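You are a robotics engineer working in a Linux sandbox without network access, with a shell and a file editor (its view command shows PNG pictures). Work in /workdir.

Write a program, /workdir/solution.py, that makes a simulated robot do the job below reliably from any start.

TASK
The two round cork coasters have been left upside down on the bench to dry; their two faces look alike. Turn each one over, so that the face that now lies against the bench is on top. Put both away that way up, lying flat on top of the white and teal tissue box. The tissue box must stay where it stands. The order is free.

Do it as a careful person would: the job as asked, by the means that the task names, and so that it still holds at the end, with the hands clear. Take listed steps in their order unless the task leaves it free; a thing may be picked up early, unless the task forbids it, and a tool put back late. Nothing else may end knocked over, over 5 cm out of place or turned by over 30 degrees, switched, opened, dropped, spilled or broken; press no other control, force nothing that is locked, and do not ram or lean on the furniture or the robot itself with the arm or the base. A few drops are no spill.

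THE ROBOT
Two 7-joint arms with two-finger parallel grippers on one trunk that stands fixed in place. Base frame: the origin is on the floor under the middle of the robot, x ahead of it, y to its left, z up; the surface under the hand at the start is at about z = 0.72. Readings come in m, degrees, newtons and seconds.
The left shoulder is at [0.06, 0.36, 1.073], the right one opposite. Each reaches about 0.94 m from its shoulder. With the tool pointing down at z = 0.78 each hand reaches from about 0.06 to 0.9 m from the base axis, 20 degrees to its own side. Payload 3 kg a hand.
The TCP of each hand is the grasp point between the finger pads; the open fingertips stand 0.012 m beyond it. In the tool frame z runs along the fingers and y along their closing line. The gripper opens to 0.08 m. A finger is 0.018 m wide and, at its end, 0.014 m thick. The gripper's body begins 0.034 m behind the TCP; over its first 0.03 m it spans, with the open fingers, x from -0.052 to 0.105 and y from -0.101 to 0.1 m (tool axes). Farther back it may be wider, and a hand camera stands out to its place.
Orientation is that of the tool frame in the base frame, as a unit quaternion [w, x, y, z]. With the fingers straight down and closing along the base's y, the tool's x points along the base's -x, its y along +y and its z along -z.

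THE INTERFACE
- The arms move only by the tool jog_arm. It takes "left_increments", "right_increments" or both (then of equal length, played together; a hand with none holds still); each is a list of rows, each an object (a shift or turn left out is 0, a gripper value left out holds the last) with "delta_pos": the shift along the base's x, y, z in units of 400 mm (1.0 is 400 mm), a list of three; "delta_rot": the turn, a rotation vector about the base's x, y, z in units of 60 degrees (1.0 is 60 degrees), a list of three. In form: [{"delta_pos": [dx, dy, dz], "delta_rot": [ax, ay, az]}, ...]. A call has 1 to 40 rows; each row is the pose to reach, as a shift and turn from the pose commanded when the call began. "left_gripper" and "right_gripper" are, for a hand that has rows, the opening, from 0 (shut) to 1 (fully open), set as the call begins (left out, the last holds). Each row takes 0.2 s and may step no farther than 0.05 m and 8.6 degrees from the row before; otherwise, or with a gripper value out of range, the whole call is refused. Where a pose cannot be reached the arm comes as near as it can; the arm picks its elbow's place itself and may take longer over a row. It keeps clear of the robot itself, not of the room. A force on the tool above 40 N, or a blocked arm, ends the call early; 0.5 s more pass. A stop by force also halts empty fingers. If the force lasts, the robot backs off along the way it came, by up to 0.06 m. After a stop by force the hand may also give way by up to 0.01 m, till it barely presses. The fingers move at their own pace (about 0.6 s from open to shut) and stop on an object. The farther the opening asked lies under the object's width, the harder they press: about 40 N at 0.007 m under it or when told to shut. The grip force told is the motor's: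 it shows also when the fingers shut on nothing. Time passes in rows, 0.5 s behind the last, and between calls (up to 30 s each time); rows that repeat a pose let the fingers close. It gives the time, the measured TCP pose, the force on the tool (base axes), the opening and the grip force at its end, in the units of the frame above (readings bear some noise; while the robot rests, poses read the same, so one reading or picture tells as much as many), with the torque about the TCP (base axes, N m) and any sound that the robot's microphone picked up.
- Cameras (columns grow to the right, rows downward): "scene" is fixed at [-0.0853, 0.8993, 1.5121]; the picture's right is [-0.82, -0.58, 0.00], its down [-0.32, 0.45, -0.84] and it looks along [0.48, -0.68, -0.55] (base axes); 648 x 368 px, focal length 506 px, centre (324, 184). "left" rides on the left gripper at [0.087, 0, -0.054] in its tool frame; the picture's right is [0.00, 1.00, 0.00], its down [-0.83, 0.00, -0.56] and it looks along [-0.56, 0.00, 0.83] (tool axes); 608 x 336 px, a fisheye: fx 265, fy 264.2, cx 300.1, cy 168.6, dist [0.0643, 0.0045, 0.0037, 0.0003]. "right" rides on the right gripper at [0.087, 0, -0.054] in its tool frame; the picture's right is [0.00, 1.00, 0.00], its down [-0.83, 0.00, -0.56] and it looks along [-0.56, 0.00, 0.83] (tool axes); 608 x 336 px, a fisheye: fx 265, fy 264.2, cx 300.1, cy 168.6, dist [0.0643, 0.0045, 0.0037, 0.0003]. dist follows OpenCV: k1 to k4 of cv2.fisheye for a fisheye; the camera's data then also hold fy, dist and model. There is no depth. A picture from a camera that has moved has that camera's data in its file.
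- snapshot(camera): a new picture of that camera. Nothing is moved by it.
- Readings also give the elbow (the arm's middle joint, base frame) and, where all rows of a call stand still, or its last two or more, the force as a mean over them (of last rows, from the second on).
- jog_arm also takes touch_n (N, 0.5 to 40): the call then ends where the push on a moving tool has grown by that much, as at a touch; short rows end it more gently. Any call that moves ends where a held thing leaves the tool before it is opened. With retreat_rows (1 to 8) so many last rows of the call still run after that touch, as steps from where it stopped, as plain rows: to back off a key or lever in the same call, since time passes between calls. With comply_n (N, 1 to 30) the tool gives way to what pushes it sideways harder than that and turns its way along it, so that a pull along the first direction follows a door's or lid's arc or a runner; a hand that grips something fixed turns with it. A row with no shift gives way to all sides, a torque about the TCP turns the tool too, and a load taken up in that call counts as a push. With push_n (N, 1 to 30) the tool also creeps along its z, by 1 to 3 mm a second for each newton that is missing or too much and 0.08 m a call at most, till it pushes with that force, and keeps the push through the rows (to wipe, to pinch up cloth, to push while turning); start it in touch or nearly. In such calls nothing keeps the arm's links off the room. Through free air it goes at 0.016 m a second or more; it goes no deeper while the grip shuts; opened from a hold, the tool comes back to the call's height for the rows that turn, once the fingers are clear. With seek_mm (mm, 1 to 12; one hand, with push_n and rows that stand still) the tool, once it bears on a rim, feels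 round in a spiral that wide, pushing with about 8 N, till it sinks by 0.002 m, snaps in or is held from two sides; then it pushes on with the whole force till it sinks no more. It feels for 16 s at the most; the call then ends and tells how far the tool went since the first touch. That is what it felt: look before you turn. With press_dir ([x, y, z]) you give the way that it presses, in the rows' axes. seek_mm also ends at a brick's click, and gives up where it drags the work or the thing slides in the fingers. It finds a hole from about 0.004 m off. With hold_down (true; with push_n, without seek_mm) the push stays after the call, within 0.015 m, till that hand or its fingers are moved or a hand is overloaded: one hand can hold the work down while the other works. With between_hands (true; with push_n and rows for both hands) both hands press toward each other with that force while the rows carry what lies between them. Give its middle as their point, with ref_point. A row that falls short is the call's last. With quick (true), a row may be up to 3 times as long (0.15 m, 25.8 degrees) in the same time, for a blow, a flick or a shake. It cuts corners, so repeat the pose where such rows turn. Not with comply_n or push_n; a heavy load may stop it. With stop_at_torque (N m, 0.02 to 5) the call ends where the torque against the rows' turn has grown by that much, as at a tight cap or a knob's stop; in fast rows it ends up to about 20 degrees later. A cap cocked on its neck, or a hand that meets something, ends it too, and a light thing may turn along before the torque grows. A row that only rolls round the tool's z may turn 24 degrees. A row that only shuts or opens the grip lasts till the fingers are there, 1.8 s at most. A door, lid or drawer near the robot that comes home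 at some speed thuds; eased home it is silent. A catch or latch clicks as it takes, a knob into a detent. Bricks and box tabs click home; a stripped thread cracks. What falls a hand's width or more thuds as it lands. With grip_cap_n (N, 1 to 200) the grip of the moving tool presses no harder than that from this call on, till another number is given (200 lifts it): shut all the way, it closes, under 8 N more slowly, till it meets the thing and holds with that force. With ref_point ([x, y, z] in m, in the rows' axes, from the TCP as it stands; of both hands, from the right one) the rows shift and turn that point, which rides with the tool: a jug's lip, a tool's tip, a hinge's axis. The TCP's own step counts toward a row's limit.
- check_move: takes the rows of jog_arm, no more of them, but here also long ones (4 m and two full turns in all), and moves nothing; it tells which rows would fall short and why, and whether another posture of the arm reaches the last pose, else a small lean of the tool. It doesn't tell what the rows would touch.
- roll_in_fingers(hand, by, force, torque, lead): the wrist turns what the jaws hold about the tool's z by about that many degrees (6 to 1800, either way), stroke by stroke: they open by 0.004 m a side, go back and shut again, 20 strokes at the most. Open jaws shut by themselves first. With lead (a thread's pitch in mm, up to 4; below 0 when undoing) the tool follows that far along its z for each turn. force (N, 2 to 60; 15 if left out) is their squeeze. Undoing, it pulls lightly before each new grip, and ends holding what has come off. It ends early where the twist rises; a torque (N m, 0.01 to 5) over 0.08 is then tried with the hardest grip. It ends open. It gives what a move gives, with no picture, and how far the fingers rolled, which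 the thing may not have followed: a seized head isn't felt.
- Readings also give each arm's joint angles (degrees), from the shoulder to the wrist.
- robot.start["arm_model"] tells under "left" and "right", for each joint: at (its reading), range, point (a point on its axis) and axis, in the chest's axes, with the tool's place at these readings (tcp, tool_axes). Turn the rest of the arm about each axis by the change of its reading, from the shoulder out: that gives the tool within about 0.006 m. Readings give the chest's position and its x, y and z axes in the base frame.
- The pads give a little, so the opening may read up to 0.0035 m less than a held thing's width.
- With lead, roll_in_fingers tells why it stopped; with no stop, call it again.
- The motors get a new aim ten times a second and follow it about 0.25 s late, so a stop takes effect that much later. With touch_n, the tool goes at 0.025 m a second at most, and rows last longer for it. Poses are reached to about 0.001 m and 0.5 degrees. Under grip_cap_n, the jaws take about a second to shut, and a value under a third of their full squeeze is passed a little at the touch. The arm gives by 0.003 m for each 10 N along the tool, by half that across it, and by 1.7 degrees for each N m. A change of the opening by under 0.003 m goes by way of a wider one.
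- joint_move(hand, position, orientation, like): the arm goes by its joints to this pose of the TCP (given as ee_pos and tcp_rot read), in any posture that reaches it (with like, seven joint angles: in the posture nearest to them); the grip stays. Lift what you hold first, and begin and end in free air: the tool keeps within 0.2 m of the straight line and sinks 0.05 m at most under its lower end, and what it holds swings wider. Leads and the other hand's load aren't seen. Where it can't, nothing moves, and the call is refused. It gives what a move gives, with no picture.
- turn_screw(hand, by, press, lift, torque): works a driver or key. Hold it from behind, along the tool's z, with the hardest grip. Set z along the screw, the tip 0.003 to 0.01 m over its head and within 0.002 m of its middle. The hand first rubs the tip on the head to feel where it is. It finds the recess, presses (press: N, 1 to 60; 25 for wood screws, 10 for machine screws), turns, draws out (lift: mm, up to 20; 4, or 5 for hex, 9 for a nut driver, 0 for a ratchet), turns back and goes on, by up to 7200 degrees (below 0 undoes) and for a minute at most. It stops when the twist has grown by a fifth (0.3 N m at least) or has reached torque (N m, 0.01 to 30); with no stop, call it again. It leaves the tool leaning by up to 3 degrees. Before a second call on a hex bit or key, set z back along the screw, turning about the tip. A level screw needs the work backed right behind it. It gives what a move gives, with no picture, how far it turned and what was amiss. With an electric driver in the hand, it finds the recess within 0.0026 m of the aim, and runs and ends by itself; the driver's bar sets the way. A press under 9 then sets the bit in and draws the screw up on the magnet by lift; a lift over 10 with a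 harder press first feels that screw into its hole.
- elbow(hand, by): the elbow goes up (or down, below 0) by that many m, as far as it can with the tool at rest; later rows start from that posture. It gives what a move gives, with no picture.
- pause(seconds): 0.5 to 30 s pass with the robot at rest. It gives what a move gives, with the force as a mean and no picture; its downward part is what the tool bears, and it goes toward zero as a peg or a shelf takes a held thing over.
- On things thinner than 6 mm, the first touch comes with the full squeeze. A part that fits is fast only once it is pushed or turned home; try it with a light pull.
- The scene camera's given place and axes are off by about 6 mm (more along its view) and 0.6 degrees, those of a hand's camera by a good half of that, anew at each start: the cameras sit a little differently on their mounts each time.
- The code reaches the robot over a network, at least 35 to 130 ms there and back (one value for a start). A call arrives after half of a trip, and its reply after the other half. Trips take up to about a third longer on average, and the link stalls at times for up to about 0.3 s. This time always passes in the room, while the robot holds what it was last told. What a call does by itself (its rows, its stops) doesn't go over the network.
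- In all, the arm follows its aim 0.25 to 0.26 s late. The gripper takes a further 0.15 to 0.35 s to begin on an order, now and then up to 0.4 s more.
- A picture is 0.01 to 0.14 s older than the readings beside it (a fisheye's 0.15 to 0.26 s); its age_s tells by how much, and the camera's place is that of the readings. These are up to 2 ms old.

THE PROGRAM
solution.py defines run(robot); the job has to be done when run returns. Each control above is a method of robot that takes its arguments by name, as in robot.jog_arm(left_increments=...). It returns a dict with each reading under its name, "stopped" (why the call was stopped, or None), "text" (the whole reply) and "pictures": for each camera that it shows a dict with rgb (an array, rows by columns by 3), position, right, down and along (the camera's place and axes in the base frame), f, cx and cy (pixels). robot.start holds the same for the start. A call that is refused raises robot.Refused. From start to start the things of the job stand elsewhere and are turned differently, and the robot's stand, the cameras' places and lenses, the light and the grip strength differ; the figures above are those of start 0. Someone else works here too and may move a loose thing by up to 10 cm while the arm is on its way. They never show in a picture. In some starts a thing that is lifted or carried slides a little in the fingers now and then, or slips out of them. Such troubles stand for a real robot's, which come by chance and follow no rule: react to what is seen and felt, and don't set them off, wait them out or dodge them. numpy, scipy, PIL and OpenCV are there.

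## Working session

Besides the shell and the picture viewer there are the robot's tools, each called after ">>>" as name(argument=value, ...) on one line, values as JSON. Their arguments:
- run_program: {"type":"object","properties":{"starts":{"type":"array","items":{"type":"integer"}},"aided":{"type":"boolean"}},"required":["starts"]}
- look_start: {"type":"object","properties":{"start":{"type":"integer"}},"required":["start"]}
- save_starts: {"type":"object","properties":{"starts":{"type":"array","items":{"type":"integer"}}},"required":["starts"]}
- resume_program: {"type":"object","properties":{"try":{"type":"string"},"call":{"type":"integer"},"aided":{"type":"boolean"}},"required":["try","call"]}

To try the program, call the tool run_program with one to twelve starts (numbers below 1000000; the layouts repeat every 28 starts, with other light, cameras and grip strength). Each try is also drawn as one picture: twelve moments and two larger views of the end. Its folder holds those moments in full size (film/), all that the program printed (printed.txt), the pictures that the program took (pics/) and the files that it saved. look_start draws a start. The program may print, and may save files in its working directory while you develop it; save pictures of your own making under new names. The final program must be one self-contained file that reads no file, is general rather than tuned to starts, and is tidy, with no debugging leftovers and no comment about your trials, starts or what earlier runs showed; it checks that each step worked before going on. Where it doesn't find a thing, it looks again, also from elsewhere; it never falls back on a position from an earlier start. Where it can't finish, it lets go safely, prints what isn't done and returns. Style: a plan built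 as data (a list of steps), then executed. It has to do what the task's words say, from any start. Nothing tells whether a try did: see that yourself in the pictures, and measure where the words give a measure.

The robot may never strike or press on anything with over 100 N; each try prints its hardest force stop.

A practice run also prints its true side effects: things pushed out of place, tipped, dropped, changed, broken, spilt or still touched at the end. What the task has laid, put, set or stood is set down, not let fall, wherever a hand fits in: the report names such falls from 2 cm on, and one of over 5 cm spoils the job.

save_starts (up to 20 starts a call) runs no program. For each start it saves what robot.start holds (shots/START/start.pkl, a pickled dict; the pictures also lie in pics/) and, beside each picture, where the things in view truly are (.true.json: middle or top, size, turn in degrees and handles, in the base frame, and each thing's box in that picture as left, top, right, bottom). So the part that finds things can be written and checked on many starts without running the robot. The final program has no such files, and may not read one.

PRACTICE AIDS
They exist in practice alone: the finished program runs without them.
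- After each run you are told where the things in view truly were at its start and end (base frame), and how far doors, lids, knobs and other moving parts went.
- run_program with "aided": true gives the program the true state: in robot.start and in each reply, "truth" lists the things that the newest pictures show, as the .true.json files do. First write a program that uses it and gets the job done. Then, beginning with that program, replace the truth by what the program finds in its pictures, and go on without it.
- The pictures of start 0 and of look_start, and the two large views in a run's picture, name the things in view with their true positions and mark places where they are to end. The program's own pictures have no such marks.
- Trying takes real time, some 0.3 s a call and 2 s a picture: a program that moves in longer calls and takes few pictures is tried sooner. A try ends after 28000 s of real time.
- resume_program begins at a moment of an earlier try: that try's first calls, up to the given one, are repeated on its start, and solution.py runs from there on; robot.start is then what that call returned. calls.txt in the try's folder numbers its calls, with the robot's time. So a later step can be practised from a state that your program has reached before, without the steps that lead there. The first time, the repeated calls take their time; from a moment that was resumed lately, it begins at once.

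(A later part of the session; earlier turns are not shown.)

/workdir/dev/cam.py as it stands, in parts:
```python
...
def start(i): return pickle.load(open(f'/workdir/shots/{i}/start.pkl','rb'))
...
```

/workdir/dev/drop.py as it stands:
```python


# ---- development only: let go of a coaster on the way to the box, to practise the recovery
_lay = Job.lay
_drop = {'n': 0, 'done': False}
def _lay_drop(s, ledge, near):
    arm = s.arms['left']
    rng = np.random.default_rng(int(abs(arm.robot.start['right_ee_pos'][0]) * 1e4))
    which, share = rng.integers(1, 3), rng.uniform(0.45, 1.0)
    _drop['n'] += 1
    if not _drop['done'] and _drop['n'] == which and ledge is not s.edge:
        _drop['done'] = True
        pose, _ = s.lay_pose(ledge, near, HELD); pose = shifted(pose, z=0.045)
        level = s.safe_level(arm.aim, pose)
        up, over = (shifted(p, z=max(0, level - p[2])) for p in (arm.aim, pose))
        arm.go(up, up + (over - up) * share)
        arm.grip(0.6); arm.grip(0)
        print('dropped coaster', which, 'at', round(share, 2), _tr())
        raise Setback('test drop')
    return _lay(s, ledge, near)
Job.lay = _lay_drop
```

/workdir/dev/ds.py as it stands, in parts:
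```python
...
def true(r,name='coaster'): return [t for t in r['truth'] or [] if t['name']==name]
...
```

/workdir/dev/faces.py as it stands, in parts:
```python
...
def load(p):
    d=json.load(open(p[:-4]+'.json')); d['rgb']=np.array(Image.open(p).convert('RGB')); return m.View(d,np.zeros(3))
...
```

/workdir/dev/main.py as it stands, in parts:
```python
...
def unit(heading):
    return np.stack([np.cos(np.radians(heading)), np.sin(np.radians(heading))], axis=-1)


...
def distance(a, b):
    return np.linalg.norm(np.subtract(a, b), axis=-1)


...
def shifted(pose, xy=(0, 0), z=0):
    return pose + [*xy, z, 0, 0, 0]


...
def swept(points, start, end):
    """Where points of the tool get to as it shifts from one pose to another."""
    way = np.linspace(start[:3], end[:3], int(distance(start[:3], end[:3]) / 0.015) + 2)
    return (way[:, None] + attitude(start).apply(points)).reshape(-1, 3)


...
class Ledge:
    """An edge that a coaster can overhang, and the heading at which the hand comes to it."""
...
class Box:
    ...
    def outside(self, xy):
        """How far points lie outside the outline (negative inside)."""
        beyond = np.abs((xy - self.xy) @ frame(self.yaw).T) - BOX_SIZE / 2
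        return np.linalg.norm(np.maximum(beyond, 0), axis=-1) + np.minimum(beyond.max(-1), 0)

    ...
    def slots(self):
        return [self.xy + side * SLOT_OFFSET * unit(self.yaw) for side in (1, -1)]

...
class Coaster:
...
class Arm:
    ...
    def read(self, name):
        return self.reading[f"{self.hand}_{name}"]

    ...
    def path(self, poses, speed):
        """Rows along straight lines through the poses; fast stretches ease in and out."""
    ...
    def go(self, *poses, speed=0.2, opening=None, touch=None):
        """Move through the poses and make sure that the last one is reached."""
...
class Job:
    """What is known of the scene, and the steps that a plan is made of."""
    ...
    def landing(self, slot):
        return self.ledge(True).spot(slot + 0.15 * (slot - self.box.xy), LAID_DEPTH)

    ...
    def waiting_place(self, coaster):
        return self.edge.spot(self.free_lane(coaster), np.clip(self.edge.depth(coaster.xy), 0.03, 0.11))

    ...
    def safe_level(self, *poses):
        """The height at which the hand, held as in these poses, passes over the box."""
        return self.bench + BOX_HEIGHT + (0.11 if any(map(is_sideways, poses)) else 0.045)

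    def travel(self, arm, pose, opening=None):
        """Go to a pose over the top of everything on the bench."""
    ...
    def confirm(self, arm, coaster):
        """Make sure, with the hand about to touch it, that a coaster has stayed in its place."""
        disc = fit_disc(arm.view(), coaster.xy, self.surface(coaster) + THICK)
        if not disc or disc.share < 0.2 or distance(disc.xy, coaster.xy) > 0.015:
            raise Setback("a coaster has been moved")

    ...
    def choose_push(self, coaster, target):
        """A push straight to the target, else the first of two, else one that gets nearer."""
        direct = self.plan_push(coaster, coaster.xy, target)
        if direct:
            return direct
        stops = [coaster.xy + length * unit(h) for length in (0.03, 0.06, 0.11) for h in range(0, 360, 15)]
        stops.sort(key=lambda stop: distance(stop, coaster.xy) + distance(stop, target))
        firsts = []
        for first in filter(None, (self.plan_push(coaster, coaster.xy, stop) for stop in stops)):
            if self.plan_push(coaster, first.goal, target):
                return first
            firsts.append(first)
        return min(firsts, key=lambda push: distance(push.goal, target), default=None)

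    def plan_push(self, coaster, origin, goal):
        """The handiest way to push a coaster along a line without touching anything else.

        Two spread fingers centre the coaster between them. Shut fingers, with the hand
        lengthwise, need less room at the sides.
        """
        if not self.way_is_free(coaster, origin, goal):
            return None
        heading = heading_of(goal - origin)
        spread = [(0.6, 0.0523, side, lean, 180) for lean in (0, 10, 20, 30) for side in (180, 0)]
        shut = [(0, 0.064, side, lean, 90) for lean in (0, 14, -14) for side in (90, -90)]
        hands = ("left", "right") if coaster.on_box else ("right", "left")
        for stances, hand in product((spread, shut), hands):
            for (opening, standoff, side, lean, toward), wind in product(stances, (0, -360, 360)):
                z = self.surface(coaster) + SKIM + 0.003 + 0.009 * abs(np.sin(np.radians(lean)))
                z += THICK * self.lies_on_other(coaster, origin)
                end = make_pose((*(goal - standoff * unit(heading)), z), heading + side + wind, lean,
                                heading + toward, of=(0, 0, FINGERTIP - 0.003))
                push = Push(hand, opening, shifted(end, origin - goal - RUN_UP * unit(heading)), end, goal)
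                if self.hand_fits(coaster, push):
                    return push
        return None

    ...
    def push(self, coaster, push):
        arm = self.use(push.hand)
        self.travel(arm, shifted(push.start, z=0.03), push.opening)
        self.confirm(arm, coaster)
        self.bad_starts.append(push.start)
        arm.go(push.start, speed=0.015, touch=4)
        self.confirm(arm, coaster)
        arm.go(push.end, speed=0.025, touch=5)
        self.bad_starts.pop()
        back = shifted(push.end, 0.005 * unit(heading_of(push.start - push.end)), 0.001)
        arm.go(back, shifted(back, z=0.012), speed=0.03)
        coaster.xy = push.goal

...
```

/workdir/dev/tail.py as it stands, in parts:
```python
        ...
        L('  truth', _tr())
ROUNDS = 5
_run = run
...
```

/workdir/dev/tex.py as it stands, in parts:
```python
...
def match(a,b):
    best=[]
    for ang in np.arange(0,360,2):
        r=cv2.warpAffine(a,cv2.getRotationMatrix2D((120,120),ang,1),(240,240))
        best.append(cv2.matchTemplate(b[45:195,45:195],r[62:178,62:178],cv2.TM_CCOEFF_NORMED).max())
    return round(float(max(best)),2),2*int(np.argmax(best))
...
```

```bash
cd /workdir; python - <<'E'
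import glob,re,os
for d in sorted(glob.glob('runs/*')):
    if not os.path.exists(d+'/log.txt'): continue
    step=None;t0=None;steps=[]
    for l in open(d+'/log.txt'):
        m=re.match(r'\[\s*(\d+)\s+([\d.]+)\]',l)
        if not m: continue
        t=float(m[2])
        if ' STEP ' in l:
            step=l.split('STEP ')[1].split()[0]
            if step=='lift': t0=t;steps=[]
            steps.append(step)
        if 'SETBACK' in l and ('held thing left' in l or 'no coaster in the fingers' in l):
            print(os.path.basename(d),steps,'%.1f s after lift began'%(t-t0) if t0 else None,re.search(r'row \d+|no coaster',l)[0],l[l.rfind(') [')+2:].strip())
E
```

```text
011_start11 ['lift', 'turn_over'] 10.3 s after lift began row 22 [([0.522, -0.113, 0.723], 0), ([0.526, 0.245, 0.795], 0)]
012_start8 ['lift', 'turn_over'] 8.3 s after lift began row 14 [([0.562, -0.052, 0.723], 180), ([0.606, 0.276, 0.795], 0)]
014_start12 ['lift', 'turn_over'] 9.5 s after lift began row 20 [([0.516, -0.113, 0.723], 180), ([0.513, 0.32, 0.795], 0)]
015_start12 ['lift', 'turn_over'] 10.8 s after lift began row 1 [([0.637, -0.009, 0.723], 180), ([0.5, -0.154, 0.723], 0)]
015_start12 ['lift', 'turn_over', 'lay_on_box'] 15.9 s after lift began row 17 [([0.506, -0.013, 0.723], 0), ([0.514, 0.32, 0.795], 0)]
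015_start13 ['lift', 'turn_over'] 10.7 s after lift began row 1 [([0.687, 0.041, 0.723], 180), ([0.578, -0.143, 0.723], 0)]
018_start29 ['lift', 'turn_over'] 11.4 s after lift began row 3 [([0.542, -0.047, 0.723], 0), ([0.568, 0.463, 0.795], 0)]
018_start43 ['lift', 'turn_over'] 7.7 s after lift began row 12 [([0.524, 0.046, 0.723], 180), ([0.599, 0.399, 0.795], 0)]
018_start45 ['lift', 'turn_over'] 8.0 s after lift began row 13 [([0.637, -0.009, 0.723], 180), ([0.528, -0.105, 0.723], 180)]
018_start46 ['lift', 'turn_over'] 10.9 s after lift began row 1 [([0.687, -0.009, 0.723], 180), ([0.569, -0.169, 0.723], 0)]
026_start60 ['lift', 'turn_over'] 11.0 s after lift began row 2 [([0.469, -0.06, 0.723], 0), ([0.468, 0.388, 0.795], 0)]
026_start70 ['lift', 'turn_over'] 9.0 s after lift began row 17 [([0.517, -0.08, 0.751], 145), ([0.613, 0.259, 0.795], 0)]
026_start70 ['lift', 'turn_over'] 10.3 s after lift began row 22 [([0.508, -0.028, 0.723], 0), ([0.613, 0.259, 0.795], 0)]
```

```bash
cd /workdir; ls shots | wc -l; cat shots/0/pics/000_scene.true.json 2>/dev/null | head -50; ls shots/0 shots/0/pics; cat dev/t6.py | head -30; nproc
```

```text
28
{"time_s": 0.0, "things": [{"name": "coaster", "centre": [0.587, -0.009, 0.723], "size": [0.1, 0.1, 0.006], "yaw": -90.0, "tilt": 180, "foot_top_z": [0.72, 0.726], "box": [295, 187, 332, 209]}, {"name": "tissue box", "centre": [0.518, 0.287, 0.756], "size": [0.232, 0.118, 0.072], "yaw": -83.0, "tilt": 0, "foot_top_z": [0.72, 0.792], "box": [205, 212, 308, 313]}, {"name": "coaster", "centre": [0.582, -0.13, 0.723], "size": [0.1, 0.1, 0.006], "yaw": -90.0, "tilt": 180, "foot_top_z": [0.72, 0.726], "box": [323, 169, 357, 189]}, {"name": "room key", "centre": [0.765, -0.25, 0.721], "size": [0.05, 0.023, 0.002], "yaw": -90.0, "tilt":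 0, "foot_top_z": [0.72, 0.722], "box": [306, 141, 318, 149]}, {"name": "left bench drawer", "centre": [0.594, 0.198, 0.593], "handles": [[0.365, 0.198, 0.615]], "moves": "slides", "axis": [-1.0, 0.0, 0.0], "now": 0.0, "shut_open": [0.0, 0.36], "box": [252, 229, 386, 368]}, {"name": "coiled ivory cable small plug", "centre": [0.843, -0.035, 0.732], "size": [0.011, 0.006, 0.028], "yaw": -177.0, "tilt": 87, "foot_top_z": [0.728, 0.737]}, {"name": "front left coiled white cable wide plug", "centre": [0.851, 0.05, 0.735], "size": [0.015, 0.008, 0.038], "yaw": 25.0, "tilt": 91, "foot_top_z": [0.73, 0.74], "box": [224, 170, 231, 178]}, {"name": "right bench drawer", "centre": [0.594, -0.399, 0.593], "handles": [[0.365, -0.399, 0.615]], "moves": "slides", "axis": [-1.0, 0.0, 0.0], "now": 0.0, "shut_open": [0.0, 0.36], "box": [384, 172, 450, 253]}]}shots/0:
pics
start.pkl

shots/0/pics:
000_left.json
000_left.png
000_left.true.json
000_right.json
000_right.png
000_right.true.json
000_scene.json
000_scene.png
000_scene.true.json
from main import *; import cam,kin,json,sys
np.set_printoptions(precision=0,suppress=True,linewidth=200)
def track(K,q,poses):
    worst=99
    for a,b in zip(poses,poses[1:]):
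        for p in np.linspace(a,b,10):
            q,e=K.ik(p[:3],attitude(p).as_matrix(),q,it=14,center=0.02)
            if e>0.003: return None
            worst=min(worst,np.min(np.minimum(q-K.rng[:,0],K.rng[:,1]-q)))
    return q,worst
class R: start=cam.start(0)
job=Job(R); K=kin.Kin(R.start,'left'); sh=np.array([0.06,0.36])
boxes=[]
for i in range(28):
    b=[t for t in json.load(open(f'../shots/{i}/pics/000_left.true.json'))['things'] if t['name']=='tissue box'][0]
    boxes.append(Box(np.array(b['centre'][:2]),b['yaw'],0.792))
rng=np.random.default_rng(0)
for i in range(30): boxes.append(Box(sh+rng.uniform(0.37,0.6)*unit(rng.uniform(-22,12)),rng.uniform(0,180),0.792))
roll=side_pose((0.5,-0.1,0.83),0); q0,_=K.ik(roll[:3],attitude(roll).as_matrix(),[35,41,30,118,-116,75,58],center=0.01)
for i,box in enumerate(boxes):
    job.box=box; L=job.ledge(True); res=[]
    for s in box.slots():
        tcp=L.spot(job.landing(s),-0.006); p=side_pose((*tcp,0.825),L.approach); r=track(K,q0,[roll,shifted(roll,z=0.072),shifted(p,z=0.077),p,shifted(p,-0.045*unit(L.approach))])
        wr=p[:3]-0.207*attitude(p).apply([0,0,1])
        res.append('X' if r is None else f'{r[1]:.0f}/{distance(wr[:2],sh):.2f}')
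    print(i,round(float(distance(box.xy,sh)),2),round(L.inward),round(L.approach-L.inward),res)
2
```

```bash
cd /workdir/dev; grep -oh '"name": "left white pillow"[^}]*' ../shots/*/pics/*.true.json | sort | uniq -c | sort -rn | head -8; cat > hem.py <<'E'
"""Offline: can the planner get a coaster that lies beside the box into a lane (ideal pushes)?"""
import sys,json,glob,time,importlib,numpy as np,cam
m=importlib.import_module(sys.argv[1]); N=int(sys.argv[2])
class R: start=cam.start(0)
rng=np.random.default_rng(0); res=[]; t0=time.process_time(); pil=0; worst=0
for i in range(28):
    T=[t for f in glob.glob(f'../shots/{i}/pics/*.true.json') for t in json.load(open(f))['things']]
    b=[t for t in T if t['name']=='tissue box'][0]; c=max((t for t in T if t['name']=='coaster'),key=lambda t:t['centre'][1])
    ex=c['centre'][0]-0.209; dy=c['centre'][1]+0.009
    job=m.Job(R); job.box=m.Box(np.array(b['centre'][:2]),b['yaw'],0.792); job.edge=m.Ledge(np.array([ex,-0.1]),0,0.72,0)
    for k in range(N):
        while True:   # somewhere under the late part of the carry
            slot=job.box.slots()[rng.integers(2)]; a=np.array([ex+0.1,-0.06]); z=job.landing(slot)
            xy=a+(z-a)*rng.uniform(0.4,1)+rng.normal(0,0.04,2)
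            if 0.05<job.box.outside(xy)<0.12 and xy[0]>ex+0.015: break
        co=m.Coaster(xy.copy(),False); job.coasters=[co]; out='long'; hit=False
        t1=time.process_time()
        for n in range(8):
            target=job.waiting_place(co) if n==0 else target
            if m.distance(co.xy,target)<0.016: out=n; break
            p=job.choose_push(co,target)
            if p is None: out='none'; break
            B=m.swept(m.HAND_BODY,p.start,p.end)
            hit|=bool(((B[:,0]>ex+0.33)&(B[:,1]>0.21+dy)).any())
            co.xy=p.goal+rng.normal(0,0.001,2)
        worst=max(worst,time.process_time()-t1)
        res.append(out); pil+=hit
        if isinstance(out,str) and len(sys.argv)>3: print(i,'box',b['centre'][:2],b['yaw'],'from',xy.round(3),'at',co.xy.round(3),'gap',round(job.box.outside(co.xy)-0.05,3),'edge',round(ex,3),out,flush=True)
import collections; print(collections.Counter(res),'pillow',pil,'cpu',round(time.process_time()-t0),'worst',round(worst,1))
E
python hem.py main 3 v
```

```text
      1 "name": "left white pillow", "centre": [0.926, 0.561, 0.792], "corners": [[1.143, 0.257, 0.776], [1.151, 0.891, 0.827], [0.711, 0.899, 0.772], [0.707, 0.214, 0.769]], "top_z": 0.905, "box": [456, 164, 630, 354]
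      1 "name": "left white pillow", "centre": [0.926, 0.561, 0.792], "corners": [[1.143, 0.257, 0.776], [1.151, 0.891, 0.827], [0.711, 0.899, 0.772], [0.707, 0.214, 0.769]], "top_z": 0.905, "box": [453, 79, 648, 267]
      1 "name": "left white pillow", "centre": [0.926, 0.561, 0.792], "corners": [[1.143, 0.257, 0.776], [1.151, 0.891, 0.827], [0.711, 0.899, 0.772], [0.707, 0.214, 0.769]], "top_z": 0.905, "box": [192, 172, 618, 366]
      1 "name": "left white pillow", "centre": [0.876, 0.561, 0.792], "corners": [[1.093, 0.257, 0.776], [1.101, 0.891, 0.827], [0.661, 0.899, 0.772], [0.657, 0.214, 0.769]], "top_z": 0.905, "box": [456, 152, 630, 352]
      1 "name": "left white pillow", "centre": [0.876, 0.561, 0.792], "corners": [[1.093, 0.257, 0.776], [1.101, 0.891, 0.827], [0.661, 0.899, 0.772], [0.657, 0.214, 0.769]], "top_z": 0.905, "box": [255, 124, 630, 365]
      1 "name": "left white pillow", "centre": [0.876, 0.561, 0.792], "corners": [[1.093, 0.257, 0.776], [1.101, 0.891, 0.827], [0.661, 0.899, 0.772], [0.657, 0.214, 0.769]], "top_z": 0.905, "box": [0, 204, 206, 368]
      1 "name": "left white pillow", "centre": [0.875, 0.561, 0.792], "corners": [[1.093, 0.257, 0.776], [1.101, 0.891, 0.827], [0.661, 0.899, 0.772], [0.657, 0.214, 0.769]], "top_z": 0.905, "box": [473, 204, 629, 373]
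      1 "name": "left white pillow", "centre": [0.875, 0.561, 0.792], "corners": [[1.093, 0.257, 0.776], [1.101, 0.891, 0.827], [0.661, 0.899, 0.772], [0.657, 0.214, 0.769]], "top_z": 0.905, "box": [215, 159, 614, 344]
3 box [0.579, 0.328] -83.0 from [0.648 0.141] at [0.622 0.153] gap 0.013 edge 0.428 long
3 box [0.579, 0.328] -83.0 from [0.62  0.152] at [0.477 0.149] gap 0.031 edge 0.428 long
5 box [0.465, 0.435] -63.0 from [0.499 0.263] at [0.528 0.271] gap 0.009 edge 0.378 none
8 box [0.573, 0.232] -127.0 from [0.506 0.064] at [0.506 0.064] gap 0.009 edge 0.478 none
8 box [0.573, 0.232] -127.0 from [0.604 0.079] at [0.697 0.197] gap 0.011 edge 0.478 none
10 box [0.61, 0.335] 144.0 from [0.527 0.252] at [0.527 0.252] gap 0.006 edge 0.478 none
16 box [0.561, 0.393] -175.0 from [0.503 0.265] at [0.559 0.268] gap 0.016 edge 0.428 long
16 box [0.561, 0.393] -175.0 from [0.603 0.285] at [0.603 0.285] gap 0.003 edge 0.428 none
17 box [0.536, 0.266] -168.0 from [0.57  0.157] at [0.57  0.157] gap 0.005 edge 0.428 none
18 box [0.591, 0.208] 24.0 from [0.546 0.065] at [0.575 0.073] gap 0.007 edge 0.478 none
21 box [0.607, 0.158] -166.0 from [0.623 0.047] at [0.566 0.034] gap 0.001 edge 0.478 none
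22 box [0.544, 0.234] 174.0 from [0.582 0.116] at [0.582 0.116] gap 0.004 edge 0.428 none
25 box [0.482, 0.178] -159.0 from [0.466 0.054] at [0.466 0.054] gap 0.001 edge 0.378 none
Counter({2: 41, 1: 22, 'none': 10, 3: 5, 'long': 3, 4: 2, 6: 1}) pillow 5 cpu 48 worst 4.9
```

```bash
cd /workdir/dev; python - <<'E'
s=open('main.py').read()
def rep(a,b):
    global s
    assert s.count(a)==1,a
    s=s.replace(a,b)
rep('''        stops = [coaster.xy + length * unit(h) for length in (0.03, 0.06, 0.11) for h in range(0, 360, 15)]
''','''        steps = product((0.03, 0.06, 0.11, 0.16), self.box.yaw + np.arange(0, 360, 15))
        stops = [coaster.xy + length * unit(heading) for length, heading in steps]
''')
open('va.py','w').write(s)
rep('''        return min(firsts, key=lambda push: distance(push.goal, target), default=None)
''','''
        def cost(push):
            room = 0 if coaster.on_box else min(self.box.outside(push.goal), 0.13)
            return distance(push.goal, target) - 3 * room

        return min(firsts, key=cost, default=None)
''')
open('vb.py','w').write(s)
rep("for lean in (0, 14, -14) for","for lean in (0, 14, -14, 24, -24) for")
open('vc.py','w').write(s)
E
sed -i 's/ex+0.33)&(B\[:,1\]>0.21+dy)/ex+0.28)\&(B[:,1]>0.2+dy)/' hem.py
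(python hem.py va 6 v > /tmp/a.txt; python hem.py main 6 > /tmp/m.txt ) & (python hem.py vb 6 v > /tmp/b.txt;  python hem.py vc 6 v > /tmp/c.txt); wait; tail -n 20 /tmp/m.txt /tmp/a.txt /tmp/b.txt /tmp/c.txt
```

```text
==> /tmp/m.txt <==
Counter({2: 98, 1: 36, 3: 13, 'none': 11, 'long': 6, 6: 2, 5: 1, 4: 1}) pillow 23 cpu 88 worst 5.2

==> /tmp/a.txt <==
1 box [0.581, 0.408] -76.0 from [0.61 0.22] at [0.638 0.24 ] gap 0.011 edge 0.428 none
1 box [0.581, 0.408] -76.0 from [0.616 0.242] at [0.616 0.242] gap 0.004 edge 0.428 none
5 box [0.465, 0.435] -63.0 from [0.547 0.281] at [0.574 0.294] gap 0.009 edge 0.378 none
6 box [0.569, 0.457] 111.0 from [0.626 0.287] at [0.626 0.287] gap 0.013 edge 0.428 none
6 box [0.569, 0.457] 111.0 from [0.62  0.298] at [0.62  0.298] gap 0.001 edge 0.428 none
8 box [0.573, 0.232] -127.0 from [0.608 0.089] at [0.662 0.159] gap 0.006 edge 0.478 none
9 box [0.572, 0.345] -125.0 from [0.61 0.19] at [0.644 0.241] gap 0.009 edge 0.478 none
13 box [0.588, 0.247] 104.0 from [0.633 0.083] at [0.693 0.095] gap 0.007 edge 0.478 long
16 box [0.561, 0.393] -175.0 from [0.478 0.269] at [0.596 0.273] gap 0.013 edge 0.428 none
16 box [0.561, 0.393] -175.0 from [0.567 0.267] at [0.596 0.276] gap 0.01 edge 0.428 none
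17 box [0.536, 0.266] -168.0 from [0.627 0.158] at [0.685 0.175] gap 0.012 edge 0.428 long
19 box [0.549, 0.397] 129.0 from [0.631 0.232] at [0.631 0.232] gap 0.014 edge 0.428 none
Counter({2: 99, 1: 41, 3: 12, 'none': 10, 5: 4, 'long': 2}) pillow 28 cpu 113 worst 5.8

==> /tmp/b.txt <==
1 box [0.581, 0.408] -76.0 from [0.61 0.22] at [0.638 0.22 ] gap 0.03 edge 0.428 long
1 box [0.581, 0.408] -76.0 from [0.601 0.242] at [0.631 0.249] gap 0.0 edge 0.428 none
2 box [0.605, 0.364] 36.0 from [0.596 0.214] at [0.662 0.259] gap 0.01 edge 0.478 none
5 box [0.465, 0.435] -63.0 from [0.493 0.262] at [0.579 0.288] gap 0.017 edge 0.378 none
6 box [0.569, 0.457] 111.0 from [0.583 0.278] at [0.583 0.278] gap 0.006 edge 0.428 none
6 box [0.569, 0.457] 111.0 from [0.643 0.301] at [0.643 0.301] gap 0.006 edge 0.428 none
16 box [0.561, 0.393] -175.0 from [0.657 0.283] at [0.657 0.283] gap 0.009 edge 0.428 none
16 box [0.561, 0.393] -175.0 from [0.521 0.264] at [0.58  0.277] gap 0.008 edge 0.428 none
17 box [0.536, 0.266] -168.0 from [0.56  0.153] at [0.528 0.151] gap 0.002 edge 0.428 long
19 box [0.549, 0.397] 129.0 from [0.659 0.242] at [0.669 0.271] gap 0.008 edge 0.428 none
21 box [0.607, 0.158] -166.0 from [0.547 0.021] at [ 0.549 -0.082] gap 0.11 edge 0.478 long
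Counter({2: 95, 1: 46, 3: 13, 'none': 8, 'long': 3, 4: 2, 6: 1}) pillow 24 cpu 97 worst 7.1

==> /tmp/c.txt <==
Counter({2: 108, 1: 54, 3: 5, 4: 1}) pillow 40 cpu 58 worst 2.4
```

```bash
cd /workdir/dev; python - <<'E'
s=open('va.py').read()
def rep(a,b):
    global s
    assert s.count(a)==1,a
    s=s.replace(a,b)
rep("for lean in (0, 14, -14) for","for lean in (0, 14, -14, 24, -24) for")
open('vd.py','w').write(s)
E
(python hem.py vd 12 v > /tmp/d.txt) & (python hem.py vc 12 v > /tmp/c.txt); wait; tail /tmp/c.txt /tmp/d.txt
```

```text
==> /tmp/c.txt <==
17 box [0.536, 0.266] -168.0 from [0.563 0.156] at [0.615 0.112] gap 0.059 edge 0.428 long
Counter({2: 228, 1: 94, 3: 9, 'long': 1, 6: 1, 5: 1, 7: 1, 4: 1}) pillow 70 cpu 119 worst 6.7

==> /tmp/d.txt <==
17 box [0.536, 0.266] -168.0 from [0.563 0.156] at [0.648 0.131] gap 0.046 edge 0.428 long
22 box [0.544, 0.234] 174.0 from [0.534 0.123] at [0.534 0.123] gap 0.002 edge 0.428 long
22 box [0.544, 0.234] 174.0 from [0.557 0.12 ] at [0.56  0.125] gap -0.002 edge 0.428 long
Counter({2: 225, 1: 97, 3: 10, 'long': 3, 5: 1}) pillow 67 cpu 128 worst 7.9
```

```bash
cd /workdir/dev; python - <<'E'
s=open('vd.py').read()
def rep(a,b):
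    global s
    assert s.count(a)==1,a
    s=s.replace(a,b)
rep('''        self.travel(arm, shifted(push.start, z=0.03), push.opening)
        self.confirm(arm, coaster)
        self.bad_starts.append(push.start)
        arm.go(push.start, speed=0.015, touch=4)
''','''        self.travel(arm, shifted(push.start, z=self.safe_level() - push.start[2]), push.opening)
        self.bad_starts.append(push.start)
        if not coaster.on_box:
            arm.go(shifted(push.start, z=0.03), speed=0.025, touch=4)
        self.confirm(arm, coaster)
        arm.go(push.start, speed=0.015, touch=4)
''')
open('main.py','w').write(s)
E
rm va.py vb.py vc.py vd.py; diff v1.py main.py
sed -i 's/^ROUNDS = 5/ROUNDS = 8/' tail.py; sed -i 's/rng.uniform(0.45, 1.0)/rng.uniform(0.45, 1.0); share = min(share, 0.78)/' drop.py; cat main.py tail.py drop.py > ../solution.py
```

```text
809c809,810
<         stops = [coaster.xy + length * unit(h) for length in (0.03, 0.06, 0.11) for h in range(0, 360, 15)]
---
>         steps = product((0.03, 0.06, 0.11, 0.16), self.box.yaw + np.arange(0, 360, 15))
>         stops = [coaster.xy + length * unit(heading) for length, heading in steps]
828c829
<         shut = [(0, 0.064, side, lean, 90) for lean in (0, 14, -14) for side in (90, -90)]
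---
>         shut = [(0, 0.064, side, lean, 90) for lean in (0, 14, -14, 24, -24) for side in (90, -90)]
869,870c870
<         self.travel(arm, shifted(push.start, z=0.03), push.opening)
<         self.confirm(arm, coaster)
---
>         self.travel(arm, shifted(push.start, z=self.safe_level() - push.start[2]), push.opening)
871a872,874
>         if not coaster.on_box:
>             arm.go(shifted(push.start, z=0.03), speed=0.025, touch=4)
>         self.confirm(arm, coaster)
```

>>> run_program(starts=[56,60,62,65,67,70,72,76,81,58], aided=true)

```text
start 56: the program ran to its end; ended at 574 s after 242 calls; force stops 0; side effects: none; picture: runs/027_start56/film.png
truly, at the start (base frame, m): coaster middle [0.587, -0.009, 0.723], turned -90.0 degrees; tissue box middle [0.518, 0.287, 0.756], turned -83.0 degrees; coaster middle [0.582, -0.13, 0.723], turned -90.0 degrees; room key middle [0.765, -0.25, 0.721], turned -90.0 degrees; coiled ivory cable small plug middle [0.843, -0.035, 0.732], turned -177.0 degrees; right bench drawer middle [0.594, -0.399, 0.593], slid to 0.0 (shut 0.0, open 0.36); coiled ivory cable middle [0.867, -0.018, 0.727]; coiled ivory cable wide plug middle [0.886, -0.027, 0.735], turned -162.0 degrees; left bench drawer middle [0.594, 0.198, 0.593], slid to 0.0 (shut 0.0, open 0.36); clear organiser box middle [0.897, -0.02, 0.733], turned -90.0 degrees; front left coiled white cable wide plug middle [0.851, 0.05, 0.735], turned 25.0 degrees; front left coiled white cable middle [0.869, 0.045, 0.727]; red cable middle [1.003, -0.277, 0.722]; front left coiled white cable small plug middle [0.88, 0.066, 0.733], turned 40.0 degrees
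truly, at the end (base frame, m): coaster middle [0.513, 0.353, 0.795], turned -171.0 degrees; tissue box middle [0.518, 0.298, 0.756], turned -83.0 degrees; coaster middle [0.527, 0.243, 0.795], turned -83.0 degrees; left white pillow middle [0.876, 0.561, 0.792]; room key middle [0.765, -0.25, 0.721], turned -90.0 degrees
truly, parts that move: right bench drawer slides from 0 (shut) to 360 (open) mm: 0 at the start, 0 to 0 on the way, 0 at the end; left bench drawer slides from 0 (shut) to 360 (open) mm: 0 at the start, 0 to 0 on the way, 0 at the end; organiser box lid turns from 0 (shut) to 200 (open) degrees: 188.4 at the start, 188.4 to 188.4 on the way, 188.4 at the end
dropped coaster 1 at 0.78 [([0.587, -0.009, 0.723], 180), ([0.528, 0.159, 0.768], 110)]
Setback: test drop.
Both coasters lie turned over on the tissue box.
time 574.2 calls 242

start 60: the program ran to its end; ended at 347 s after 142 calls; force stops 0; side effects: coaster was dropped, not set down; picture: runs/027_start60/film.png
truly, at the start (base frame, m): coaster middle [0.587, -0.009, 0.723], turned -90.0 degrees; tissue box middle [0.515, 0.356, 0.756], turned -33.0 degrees; coaster middle [0.582, -0.13, 0.723], turned -90.0 degrees; room key middle [0.765, -0.25, 0.721], turned -90.0 degrees
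truly, at the end (base frame, m): coaster middle [0.592, 0.228, 0.764], turned 151.0 degrees; tissue box middle [0.515, 0.356, 0.756], turned -33.0 degrees; coaster middle [0.47, 0.387, 0.795], turned 147.0 degrees; left white pillow middle [0.876, 0.561, 0.792]; room key middle [0.765, -0.25, 0.721], turned -90.0 degrees
truly, parts that move: right bench drawer slides from 0 (shut) to 360 (open) mm: 0 at the start, 0 to 0 on the way, 0 at the end; left bench drawer slides from 0 (shut) to 360 (open) mm: 0 at the start, 0 to 0 on the way, 0 at the end
dropped coaster 2 at 0.66 [([0.592, 0.228, 0.764], 120), ([0.47, 0.387, 0.795], 0)]
Setback: test drop.
Not done: 1 coaster(s) not found on the bench or the box.
time 346.5 calls 142

start 62: the program ran to its end; ended at 592 s after 272 calls; force stops 0; side effects: coaster was dropped, not set down; picture: runs/027_start62/film.png
truly, at the start (base frame, m): coaster middle [0.637, 0.041, 0.723], turned -90.0 degrees; tissue box middle [0.569, 0.457, 0.756], turned 111.0 degrees; coaster middle [0.632, -0.08, 0.723], turned -90.0 degrees; room key middle [0.815, -0.2, 0.721], turned -90.0 degrees; right bench drawer middle [0.644, -0.349, 0.593], slid to 0.0 (shut 0.0, open 0.36); left bench drawer middle [0.644, 0.248, 0.593], slid to 0.0 (shut 0.0, open 0.36); coiled ivory cable small plug middle [0.893, 0.015, 0.732], turned -177.0 degrees
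truly, at the end (base frame, m): coaster middle [0.548, 0.507, 0.795], turned -158.0 degrees; tissue box middle [0.569, 0.457, 0.756], turned 111.0 degrees; coaster middle [0.691, 0.308, 0.723], turned -159.0 degrees
truly, parts that move: right bench drawer slides from 0 (shut) to 360 (open) mm: 0 at the start, 0 to 0 on the way, 0 at the end; left bench drawer slides from 0 (shut) to 360 (open) mm: 0 at the start, 0 to 0 on the way, 0 at the end; organiser box lid turns from 0 (shut) to 200 (open) degrees: 188.4 at the start, 188.4 to 188.4 on the way, 188.4 at the end
Setback: a coaster has been moved.
dropped coaster 1 at 0.73 [([0.637, 0.041, 0.723], 180), ([0.601, 0.291, 0.723], 180)]
Setback: test drop.
Setback: the left arm was stopped (stopped in row 14 (left hand): the force on the tool changed by as much as was asked; the commanded pose now lies on the row's line, as far along as the tool got).
Setback: the left arm was stopped (stopped in row 22 (left hand): the force on the tool changed by as much as was asked; the commanded pose now lies on the row's line, as far along as the tool got).
Setback: the left arm was stopped (stopped in row 9 (left hand): the force on the tool changed by as much as was asked; the commanded pose now lies on the row's line, as far along as the tool got).
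Setback: the left arm was stopped (stopped in row 7 (left hand): the force on the tool changed by as much as was asked; the commanded pose now lies on the row's line, as far along as the tool got).
Setback: the left arm was stopped (stopped in row 5 (left hand): the force on the tool changed by as much as was asked; the commanded pose now lies on the row's line, as far along as the tool got).
Setback: the left arm was stopped (stopped in row 10 (left hand): the force on the tool changed by as much as was asked; the commanded pose now lies on the row's line, as far along as the tool got).
Not done: the coasters are not both seen lying turned over on the box.
time 591.9 calls 272

start 65: the program ran to its end; ended at 395 s after 165 calls; force stops 0; side effects: coaster was dropped, not set down; picture: runs/027_start65/film.png
truly, at the start (base frame, m): coaster middle [0.687, -0.009, 0.723], turned -90.0 degrees; tissue box middle [0.572, 0.345, 0.756], turned -125.0 degrees; coaster middle [0.682, -0.13, 0.723], turned -90.0 degrees; room key middle [0.865, -0.25, 0.721], turned -90.0 degrees; left bench drawer middle [0.694, 0.198, 0.593], slid to 0.0 (shut 0.0, open 0.36); right bench drawer middle [0.694, -0.399, 0.593], slid to 0.0 (shut 0.0, open 0.36)
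truly, at the end (base frame, m): coaster middle [0.545, 0.204, 0.767], turned 163.0 degrees; tissue box middle [0.572, 0.345, 0.756], turned -125.0 degrees; coaster middle [0.607, 0.39, 0.795], turned 143.0 degrees
truly, parts that move: left bench drawer slides from 0 (shut) to 360 (open) mm: 0 at the start, 0 to 0 on the way, 0 at the end; right bench drawer slides from 0 (shut) to 360 (open) mm: 0 at the start, 0 to 0 on the way, 0 at the end
Setback: the left arm was stopped (stopped in row 12 (left hand): the force on the tool changed by as much as was asked; the commanded pose now lies on the row's line, as far along as the tool got).
dropped coaster 2 at 0.78 [([0.545, 0.204, 0.767], 112), ([0.607, 0.39, 0.795], 0)]
Setback: test drop.
Not done: 1 coaster(s) not found on the bench or the box.
time 395.0 calls 165

start 67: the program ran to its end; ended at 821 s after 349 calls; force stops 0; side effects: none; picture: runs/027_start67/film.png
truly, at the start (base frame, m): coaster middle [0.637, -0.009, 0.723], turned -90.0 degrees; tissue box middle [0.518, 0.188, 0.756], turned -97.0 degrees; coaster middle [0.632, -0.13, 0.723], turned -90.0 degrees; room key middle [0.815, -0.25, 0.721], turned -90.0 degrees
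truly, at the end (base frame, m): coaster middle [0.526, 0.247, 0.795], turned -170.0 degrees; tissue box middle [0.518, 0.191, 0.756], turned -97.0 degrees; coaster middle [0.511, 0.137, 0.795], turned -79.0 degrees; room key middle [0.815, -0.25, 0.721], turned -90.0 degrees; left white pillow middle [0.926, 0.561, 0.792]
truly, parts that move: right bench drawer slides from 0 (shut) to 360 (open) mm: 0 at the start, 0 to 0 on the way, 0 at the end; left bench drawer slides from 0 (shut) to 360 (open) mm: 0 at the start, 0 to 0 on the way, 0 at the end
dropped coaster 1 at 0.78 [([0.637, -0.009, 0.723], 180), ([0.529, 0.059, 0.768], 108)]
Setback: test drop.
Setback: a coaster has been moved.
Setback: a coaster has been moved.
Setback: a coaster has been moved.
Setback: the right arm was stopped (stopped in row 13 (right hand): the force on the tool changed by as much as was asked; the commanded pose now lies on the row's line, as far along as the tool got).
Both coasters lie turned over on the tissue box.
time 820.6 calls 349

start 70: the program ran to its end; ended at 577 s after 231 calls; force stops 0; side effects: none; picture: runs/027_start70/film.png
truly, at the start (base frame, m): coaster middle [0.637, -0.009, 0.723], turned -90.0 degrees; tissue box middle [0.562, 0.235, 0.756], turned 24.0 degrees; coaster middle [0.632, -0.13, 0.723], turned -90.0 degrees; room key middle [0.815, -0.25, 0.721], turned -90.0 degrees; right bench drawer middle [0.644, -0.399, 0.593], slid to 0.0 (shut 0.0, open 0.36); left bench drawer middle [0.644, 0.198, 0.593], slid to 0.0 (shut 0.0, open 0.36)
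truly, at the end (base frame, m): coaster middle [0.51, 0.213, 0.795], turned -17.0 degrees; tissue box middle [0.562, 0.235, 0.756], turned 24.0 degrees; coaster middle [0.615, 0.259, 0.795], turned 115.0 degrees; room key middle [0.815, -0.25, 0.721], turned -90.0 degrees; left white pillow middle [0.926, 0.561, 0.792]
truly, parts that move: right bench drawer slides from 0 (shut) to 360 (open) mm: 0 at the start, 0 to 0 on the way, 0 at the end; left bench drawer slides from 0 (shut) to 360 (open) mm: 0 at the start, 0 to 0 on the way, 0 at the end
dropped coaster 2 at 0.6 [([0.627, 0.019, 0.723], 180), ([0.615, 0.259, 0.795], 0)]
Setback: test drop.
Setback: the left arm was stopped (stopped in row 16 (left hand): the held thing left the tool; the commanded pose is now the measured one).
Both coasters lie turned over on the tissue box.
time 577.0 calls 231

start 72: the program ran to its end; ended at 365 s after 158 calls; force stops 0; side effects: coaster was dropped, not set down; picture: runs/027_start72/film.png
truly, at the start (base frame, m): coaster middle [0.637, -0.009, 0.723], turned -90.0 degrees; tissue box middle [0.561, 0.393, 0.756], turned -175.0 degrees; coaster middle [0.632, -0.13, 0.723], turned -90.0 degrees; room key middle [0.815, -0.25, 0.721], turned -90.0 degrees; left bench drawer middle [0.644, 0.198, 0.593], slid to 0.0 (shut 0.0, open 0.36); coiled ivory cable small plug middle [0.893, -0.035, 0.732], turned -177.0 degrees
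truly, at the end (base frame, m): coaster middle [0.523, 0.3, 0.76], turned 176.0 degrees; tissue box middle [0.561, 0.393, 0.756], turned -175.0 degrees; coaster middle [0.617, 0.397, 0.795], turned -179.0 degrees; room key middle [0.815, -0.25, 0.721], turned -90.0 degrees; left white pillow middle [0.926, 0.561, 0.792]
truly, parts that move: left bench drawer slides from 0 (shut) to 360 (open) mm: 0 at the start, 0 to 0 on the way, 0 at the end; right bench drawer slides from 0 (shut) to 360 (open) mm: 0 at the start, 0 to 0 on the way, 0 at the end; organiser box lid turns from 0 (shut) to 200 (open) degrees: 188.4 at the start, 188.4 to 188.4 on the way, 188.4 at the end
Setback: a coaster has been moved.
dropped coaster 2 at 0.75 [([0.523, 0.3, 0.76], 130), ([0.617, 0.397, 0.795], 0)]
Setback: test drop.
Not done: 1 coaster(s) not found on the bench or the box.
time 364.9 calls 158

start 76: the program ran to its end; ended at 524 s after 213 calls; force stops 0; side effects: none; picture: runs/027_start76/film.png
truly, at the start (base frame, m): coaster middle [0.687, 0.041, 0.723], turned -90.0 degrees; tissue box middle [0.632, 0.317, 0.756], turned 124.0 degrees; coaster middle [0.682, -0.08, 0.723], turned -90.0 degrees; room key middle [0.865, -0.2, 0.721], turned -90.0 degrees
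truly, at the end (base frame, m): coaster middle [0.663, 0.273, 0.795], turned -109.0 degrees; tissue box middle [0.632, 0.317, 0.756], turned 124.0 degrees; coaster middle [0.6, 0.364, 0.795], turned 128.0 degrees
truly, parts that move: right bench drawer slides from 0 (shut) to 360 (open) mm: 0 at the start, 0 to 0 on the way, 0 at the end; left bench drawer slides from 0 (shut) to 360 (open) mm: 0 at the start, 0 to 0 on the way, 0 at the end; organiser box lid turns from 0 (shut) to 200 (open) degrees: 188.4 at the start, 188.4 to 188.4 on the way, 188.4 at the end
dropped coaster 2 at 0.54 [([0.695, 0.125, 0.723], 180), ([0.6, 0.364, 0.795], 0)]
Setback: test drop.
Both coasters lie turned over on the tissue box.
time 524.1 calls 213

start 81: the program ran to its end; ended at 1012 s after 412 calls; force stops 0; side effects: none; picture: runs/027_start81/film.png
truly, at the start (base frame, m): coaster middle [0.587, -0.009, 0.723], turned -90.0 degrees; tissue box middle [0.482, 0.178, 0.756], turned -159.0 degrees; coaster middle [0.582, -0.13, 0.723], turned -90.0 degrees; room key middle [0.765, -0.25, 0.721], turned -90.0 degrees; front left coiled white cable wide plug middle [0.851, 0.05, 0.735], turned 25.0 degrees; front left coiled white cable small plug middle [0.88, 0.066, 0.733], turned 40.0 degrees; front left coiled white cable middle [0.869, 0.045, 0.727]; coiled ivory cable small plug middle [0.843, -0.035, 0.732], turned -177.0 degrees; back left coiled white cable small plug middle [0.912, 0.057, 0.735], turned 137.0 degrees; coiled ivory cable middle [0.867, -0.018, 0.727]; back left coiled white cable wide plug middle [0.926, 0.029, 0.734], turned 119.0 degrees; back left coiled white cable middle [0.932, 0.049, 0.727]
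truly, at the end (base frame, m): coaster middle [0.43, 0.158, 0.795], turned -48.0 degrees; tissue box middle [0.482, 0.178, 0.756], turned -159.0 degrees; coaster middle [0.533, 0.199, 0.795], turned -156.0 degrees; left white pillow middle [0.876, 0.561, 0.792]; room key middle [0.765, -0.25, 0.721], turned -90.0 degrees
truly, parts that move: right bench drawer slides from 0 (shut) to 360 (open) mm: 0 at the start, 0 to 0 on the way, 0 at the end; left bench drawer slides from 0 (shut) to 360 (open) mm: 0 at the start, 0 to 0 on the way, 0 at the end; organiser box lid turns from 0 (shut) to 200 (open) degrees: 188.4 at the start, 188.4 to 188.4 on the way, 188.4 at the end
Setback: the left arm was stopped (stopped in row 11 (left hand): the held thing left the tool; the commanded pose is now the measured one).
Setback: a coaster has been moved.
Setback: there is no coaster in the fingers.
Setback: the left arm was stopped (stopped in row 2 (left hand): the held thing left the tool; the commanded pose is now the measured one).
dropped coaster 2 at 0.5 [([0.503, 0.029, 0.723], 180), ([0.533, 0.199, 0.795], 0)]
Setback: test drop.
Setback: the left arm was stopped (stopped in row 27 (left hand): the held thing left the tool; the commanded pose is now the measured one).
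Both coasters lie turned over on the tissue box.
time 1012.4 calls 412

start 58: the program ran to its end; ended at 536 s after 221 calls; force stops 0; side effects: coaster was dropped, not set down; picture: runs/027_start58/film.png
truly, at the start (base frame, m): coaster middle [0.687, -0.009, 0.723], turned -90.0 degrees; tissue box middle [0.605, 0.364, 0.756], turned 36.0 degrees; coaster middle [0.682, -0.13, 0.723], turned -90.0 degrees; room key middle [0.865, -0.25, 0.721], turned -90.0 degrees; left bench drawer middle [0.694, 0.198, 0.593], slid to 0.0 (shut 0.0, open 0.36)
truly, at the end (base frame, m): coaster middle [0.687, -0.009, 0.723], turned -90.0 degrees; tissue box middle [0.605, 0.364, 0.756], turned 36.0 degrees; coaster middle [0.685, 0.248, 0.723], turned 12.0 degrees
truly, parts that move: left bench drawer slides from 0 (shut) to 360 (open) mm: 0 at the start, 0 to 0 on the way, 0 at the end; right bench drawer slides from 0 (shut) to 360 (open) mm: 0 at the start, 0 to 0 on the way, 0 at the end
dropped coaster 1 at 0.78 [([0.687, -0.009, 0.723], 180), ([0.658, 0.235, 0.723], 0)]
Setback: test drop.
Setback: the left arm was stopped (stopped in row 4 (left hand): the force on the tool changed by as much as was asked; the commanded pose now lies on the row's line, as far along as the tool got).
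Setback: the left arm was stopped (stopped in row 13 (left hand): the force on the tool changed by as much as was asked; the commanded pose now lies on the row's line, as far along as the tool got).
Setback: the left arm was stopped (stopped in row 14 (left hand): the force on the tool changed by as much as was asked; the commanded pose now lies on the row's line, as far along as the tool got).
Setback: the left arm was stopped (stopped in row 8 (left hand): the force on the tool changed by as much as was asked; the commanded pose now lies on the row's line, as far along as the tool got).
Setback: the left arm was stopped (stopped in row 10 (left hand): the force on the tool changed by as much as was asked; the commanded pose now lies on the row's line, as far along as the tool got).
Setback: the left arm was stopped (stopped in row 12 (left hand): the force on the tool changed by as much as was asked; the commanded pose now lies on the row's line, as far along as the tool got).
Setback: the left arm was stopped (stopped in row 11 (left hand): the force on the tool changed by as much as was asked; the commanded pose now lies on the row's line, as far along as the tool got).
Not done: the coasters are not both seen lying turned over on the box.
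time 535.6 calls 221
```

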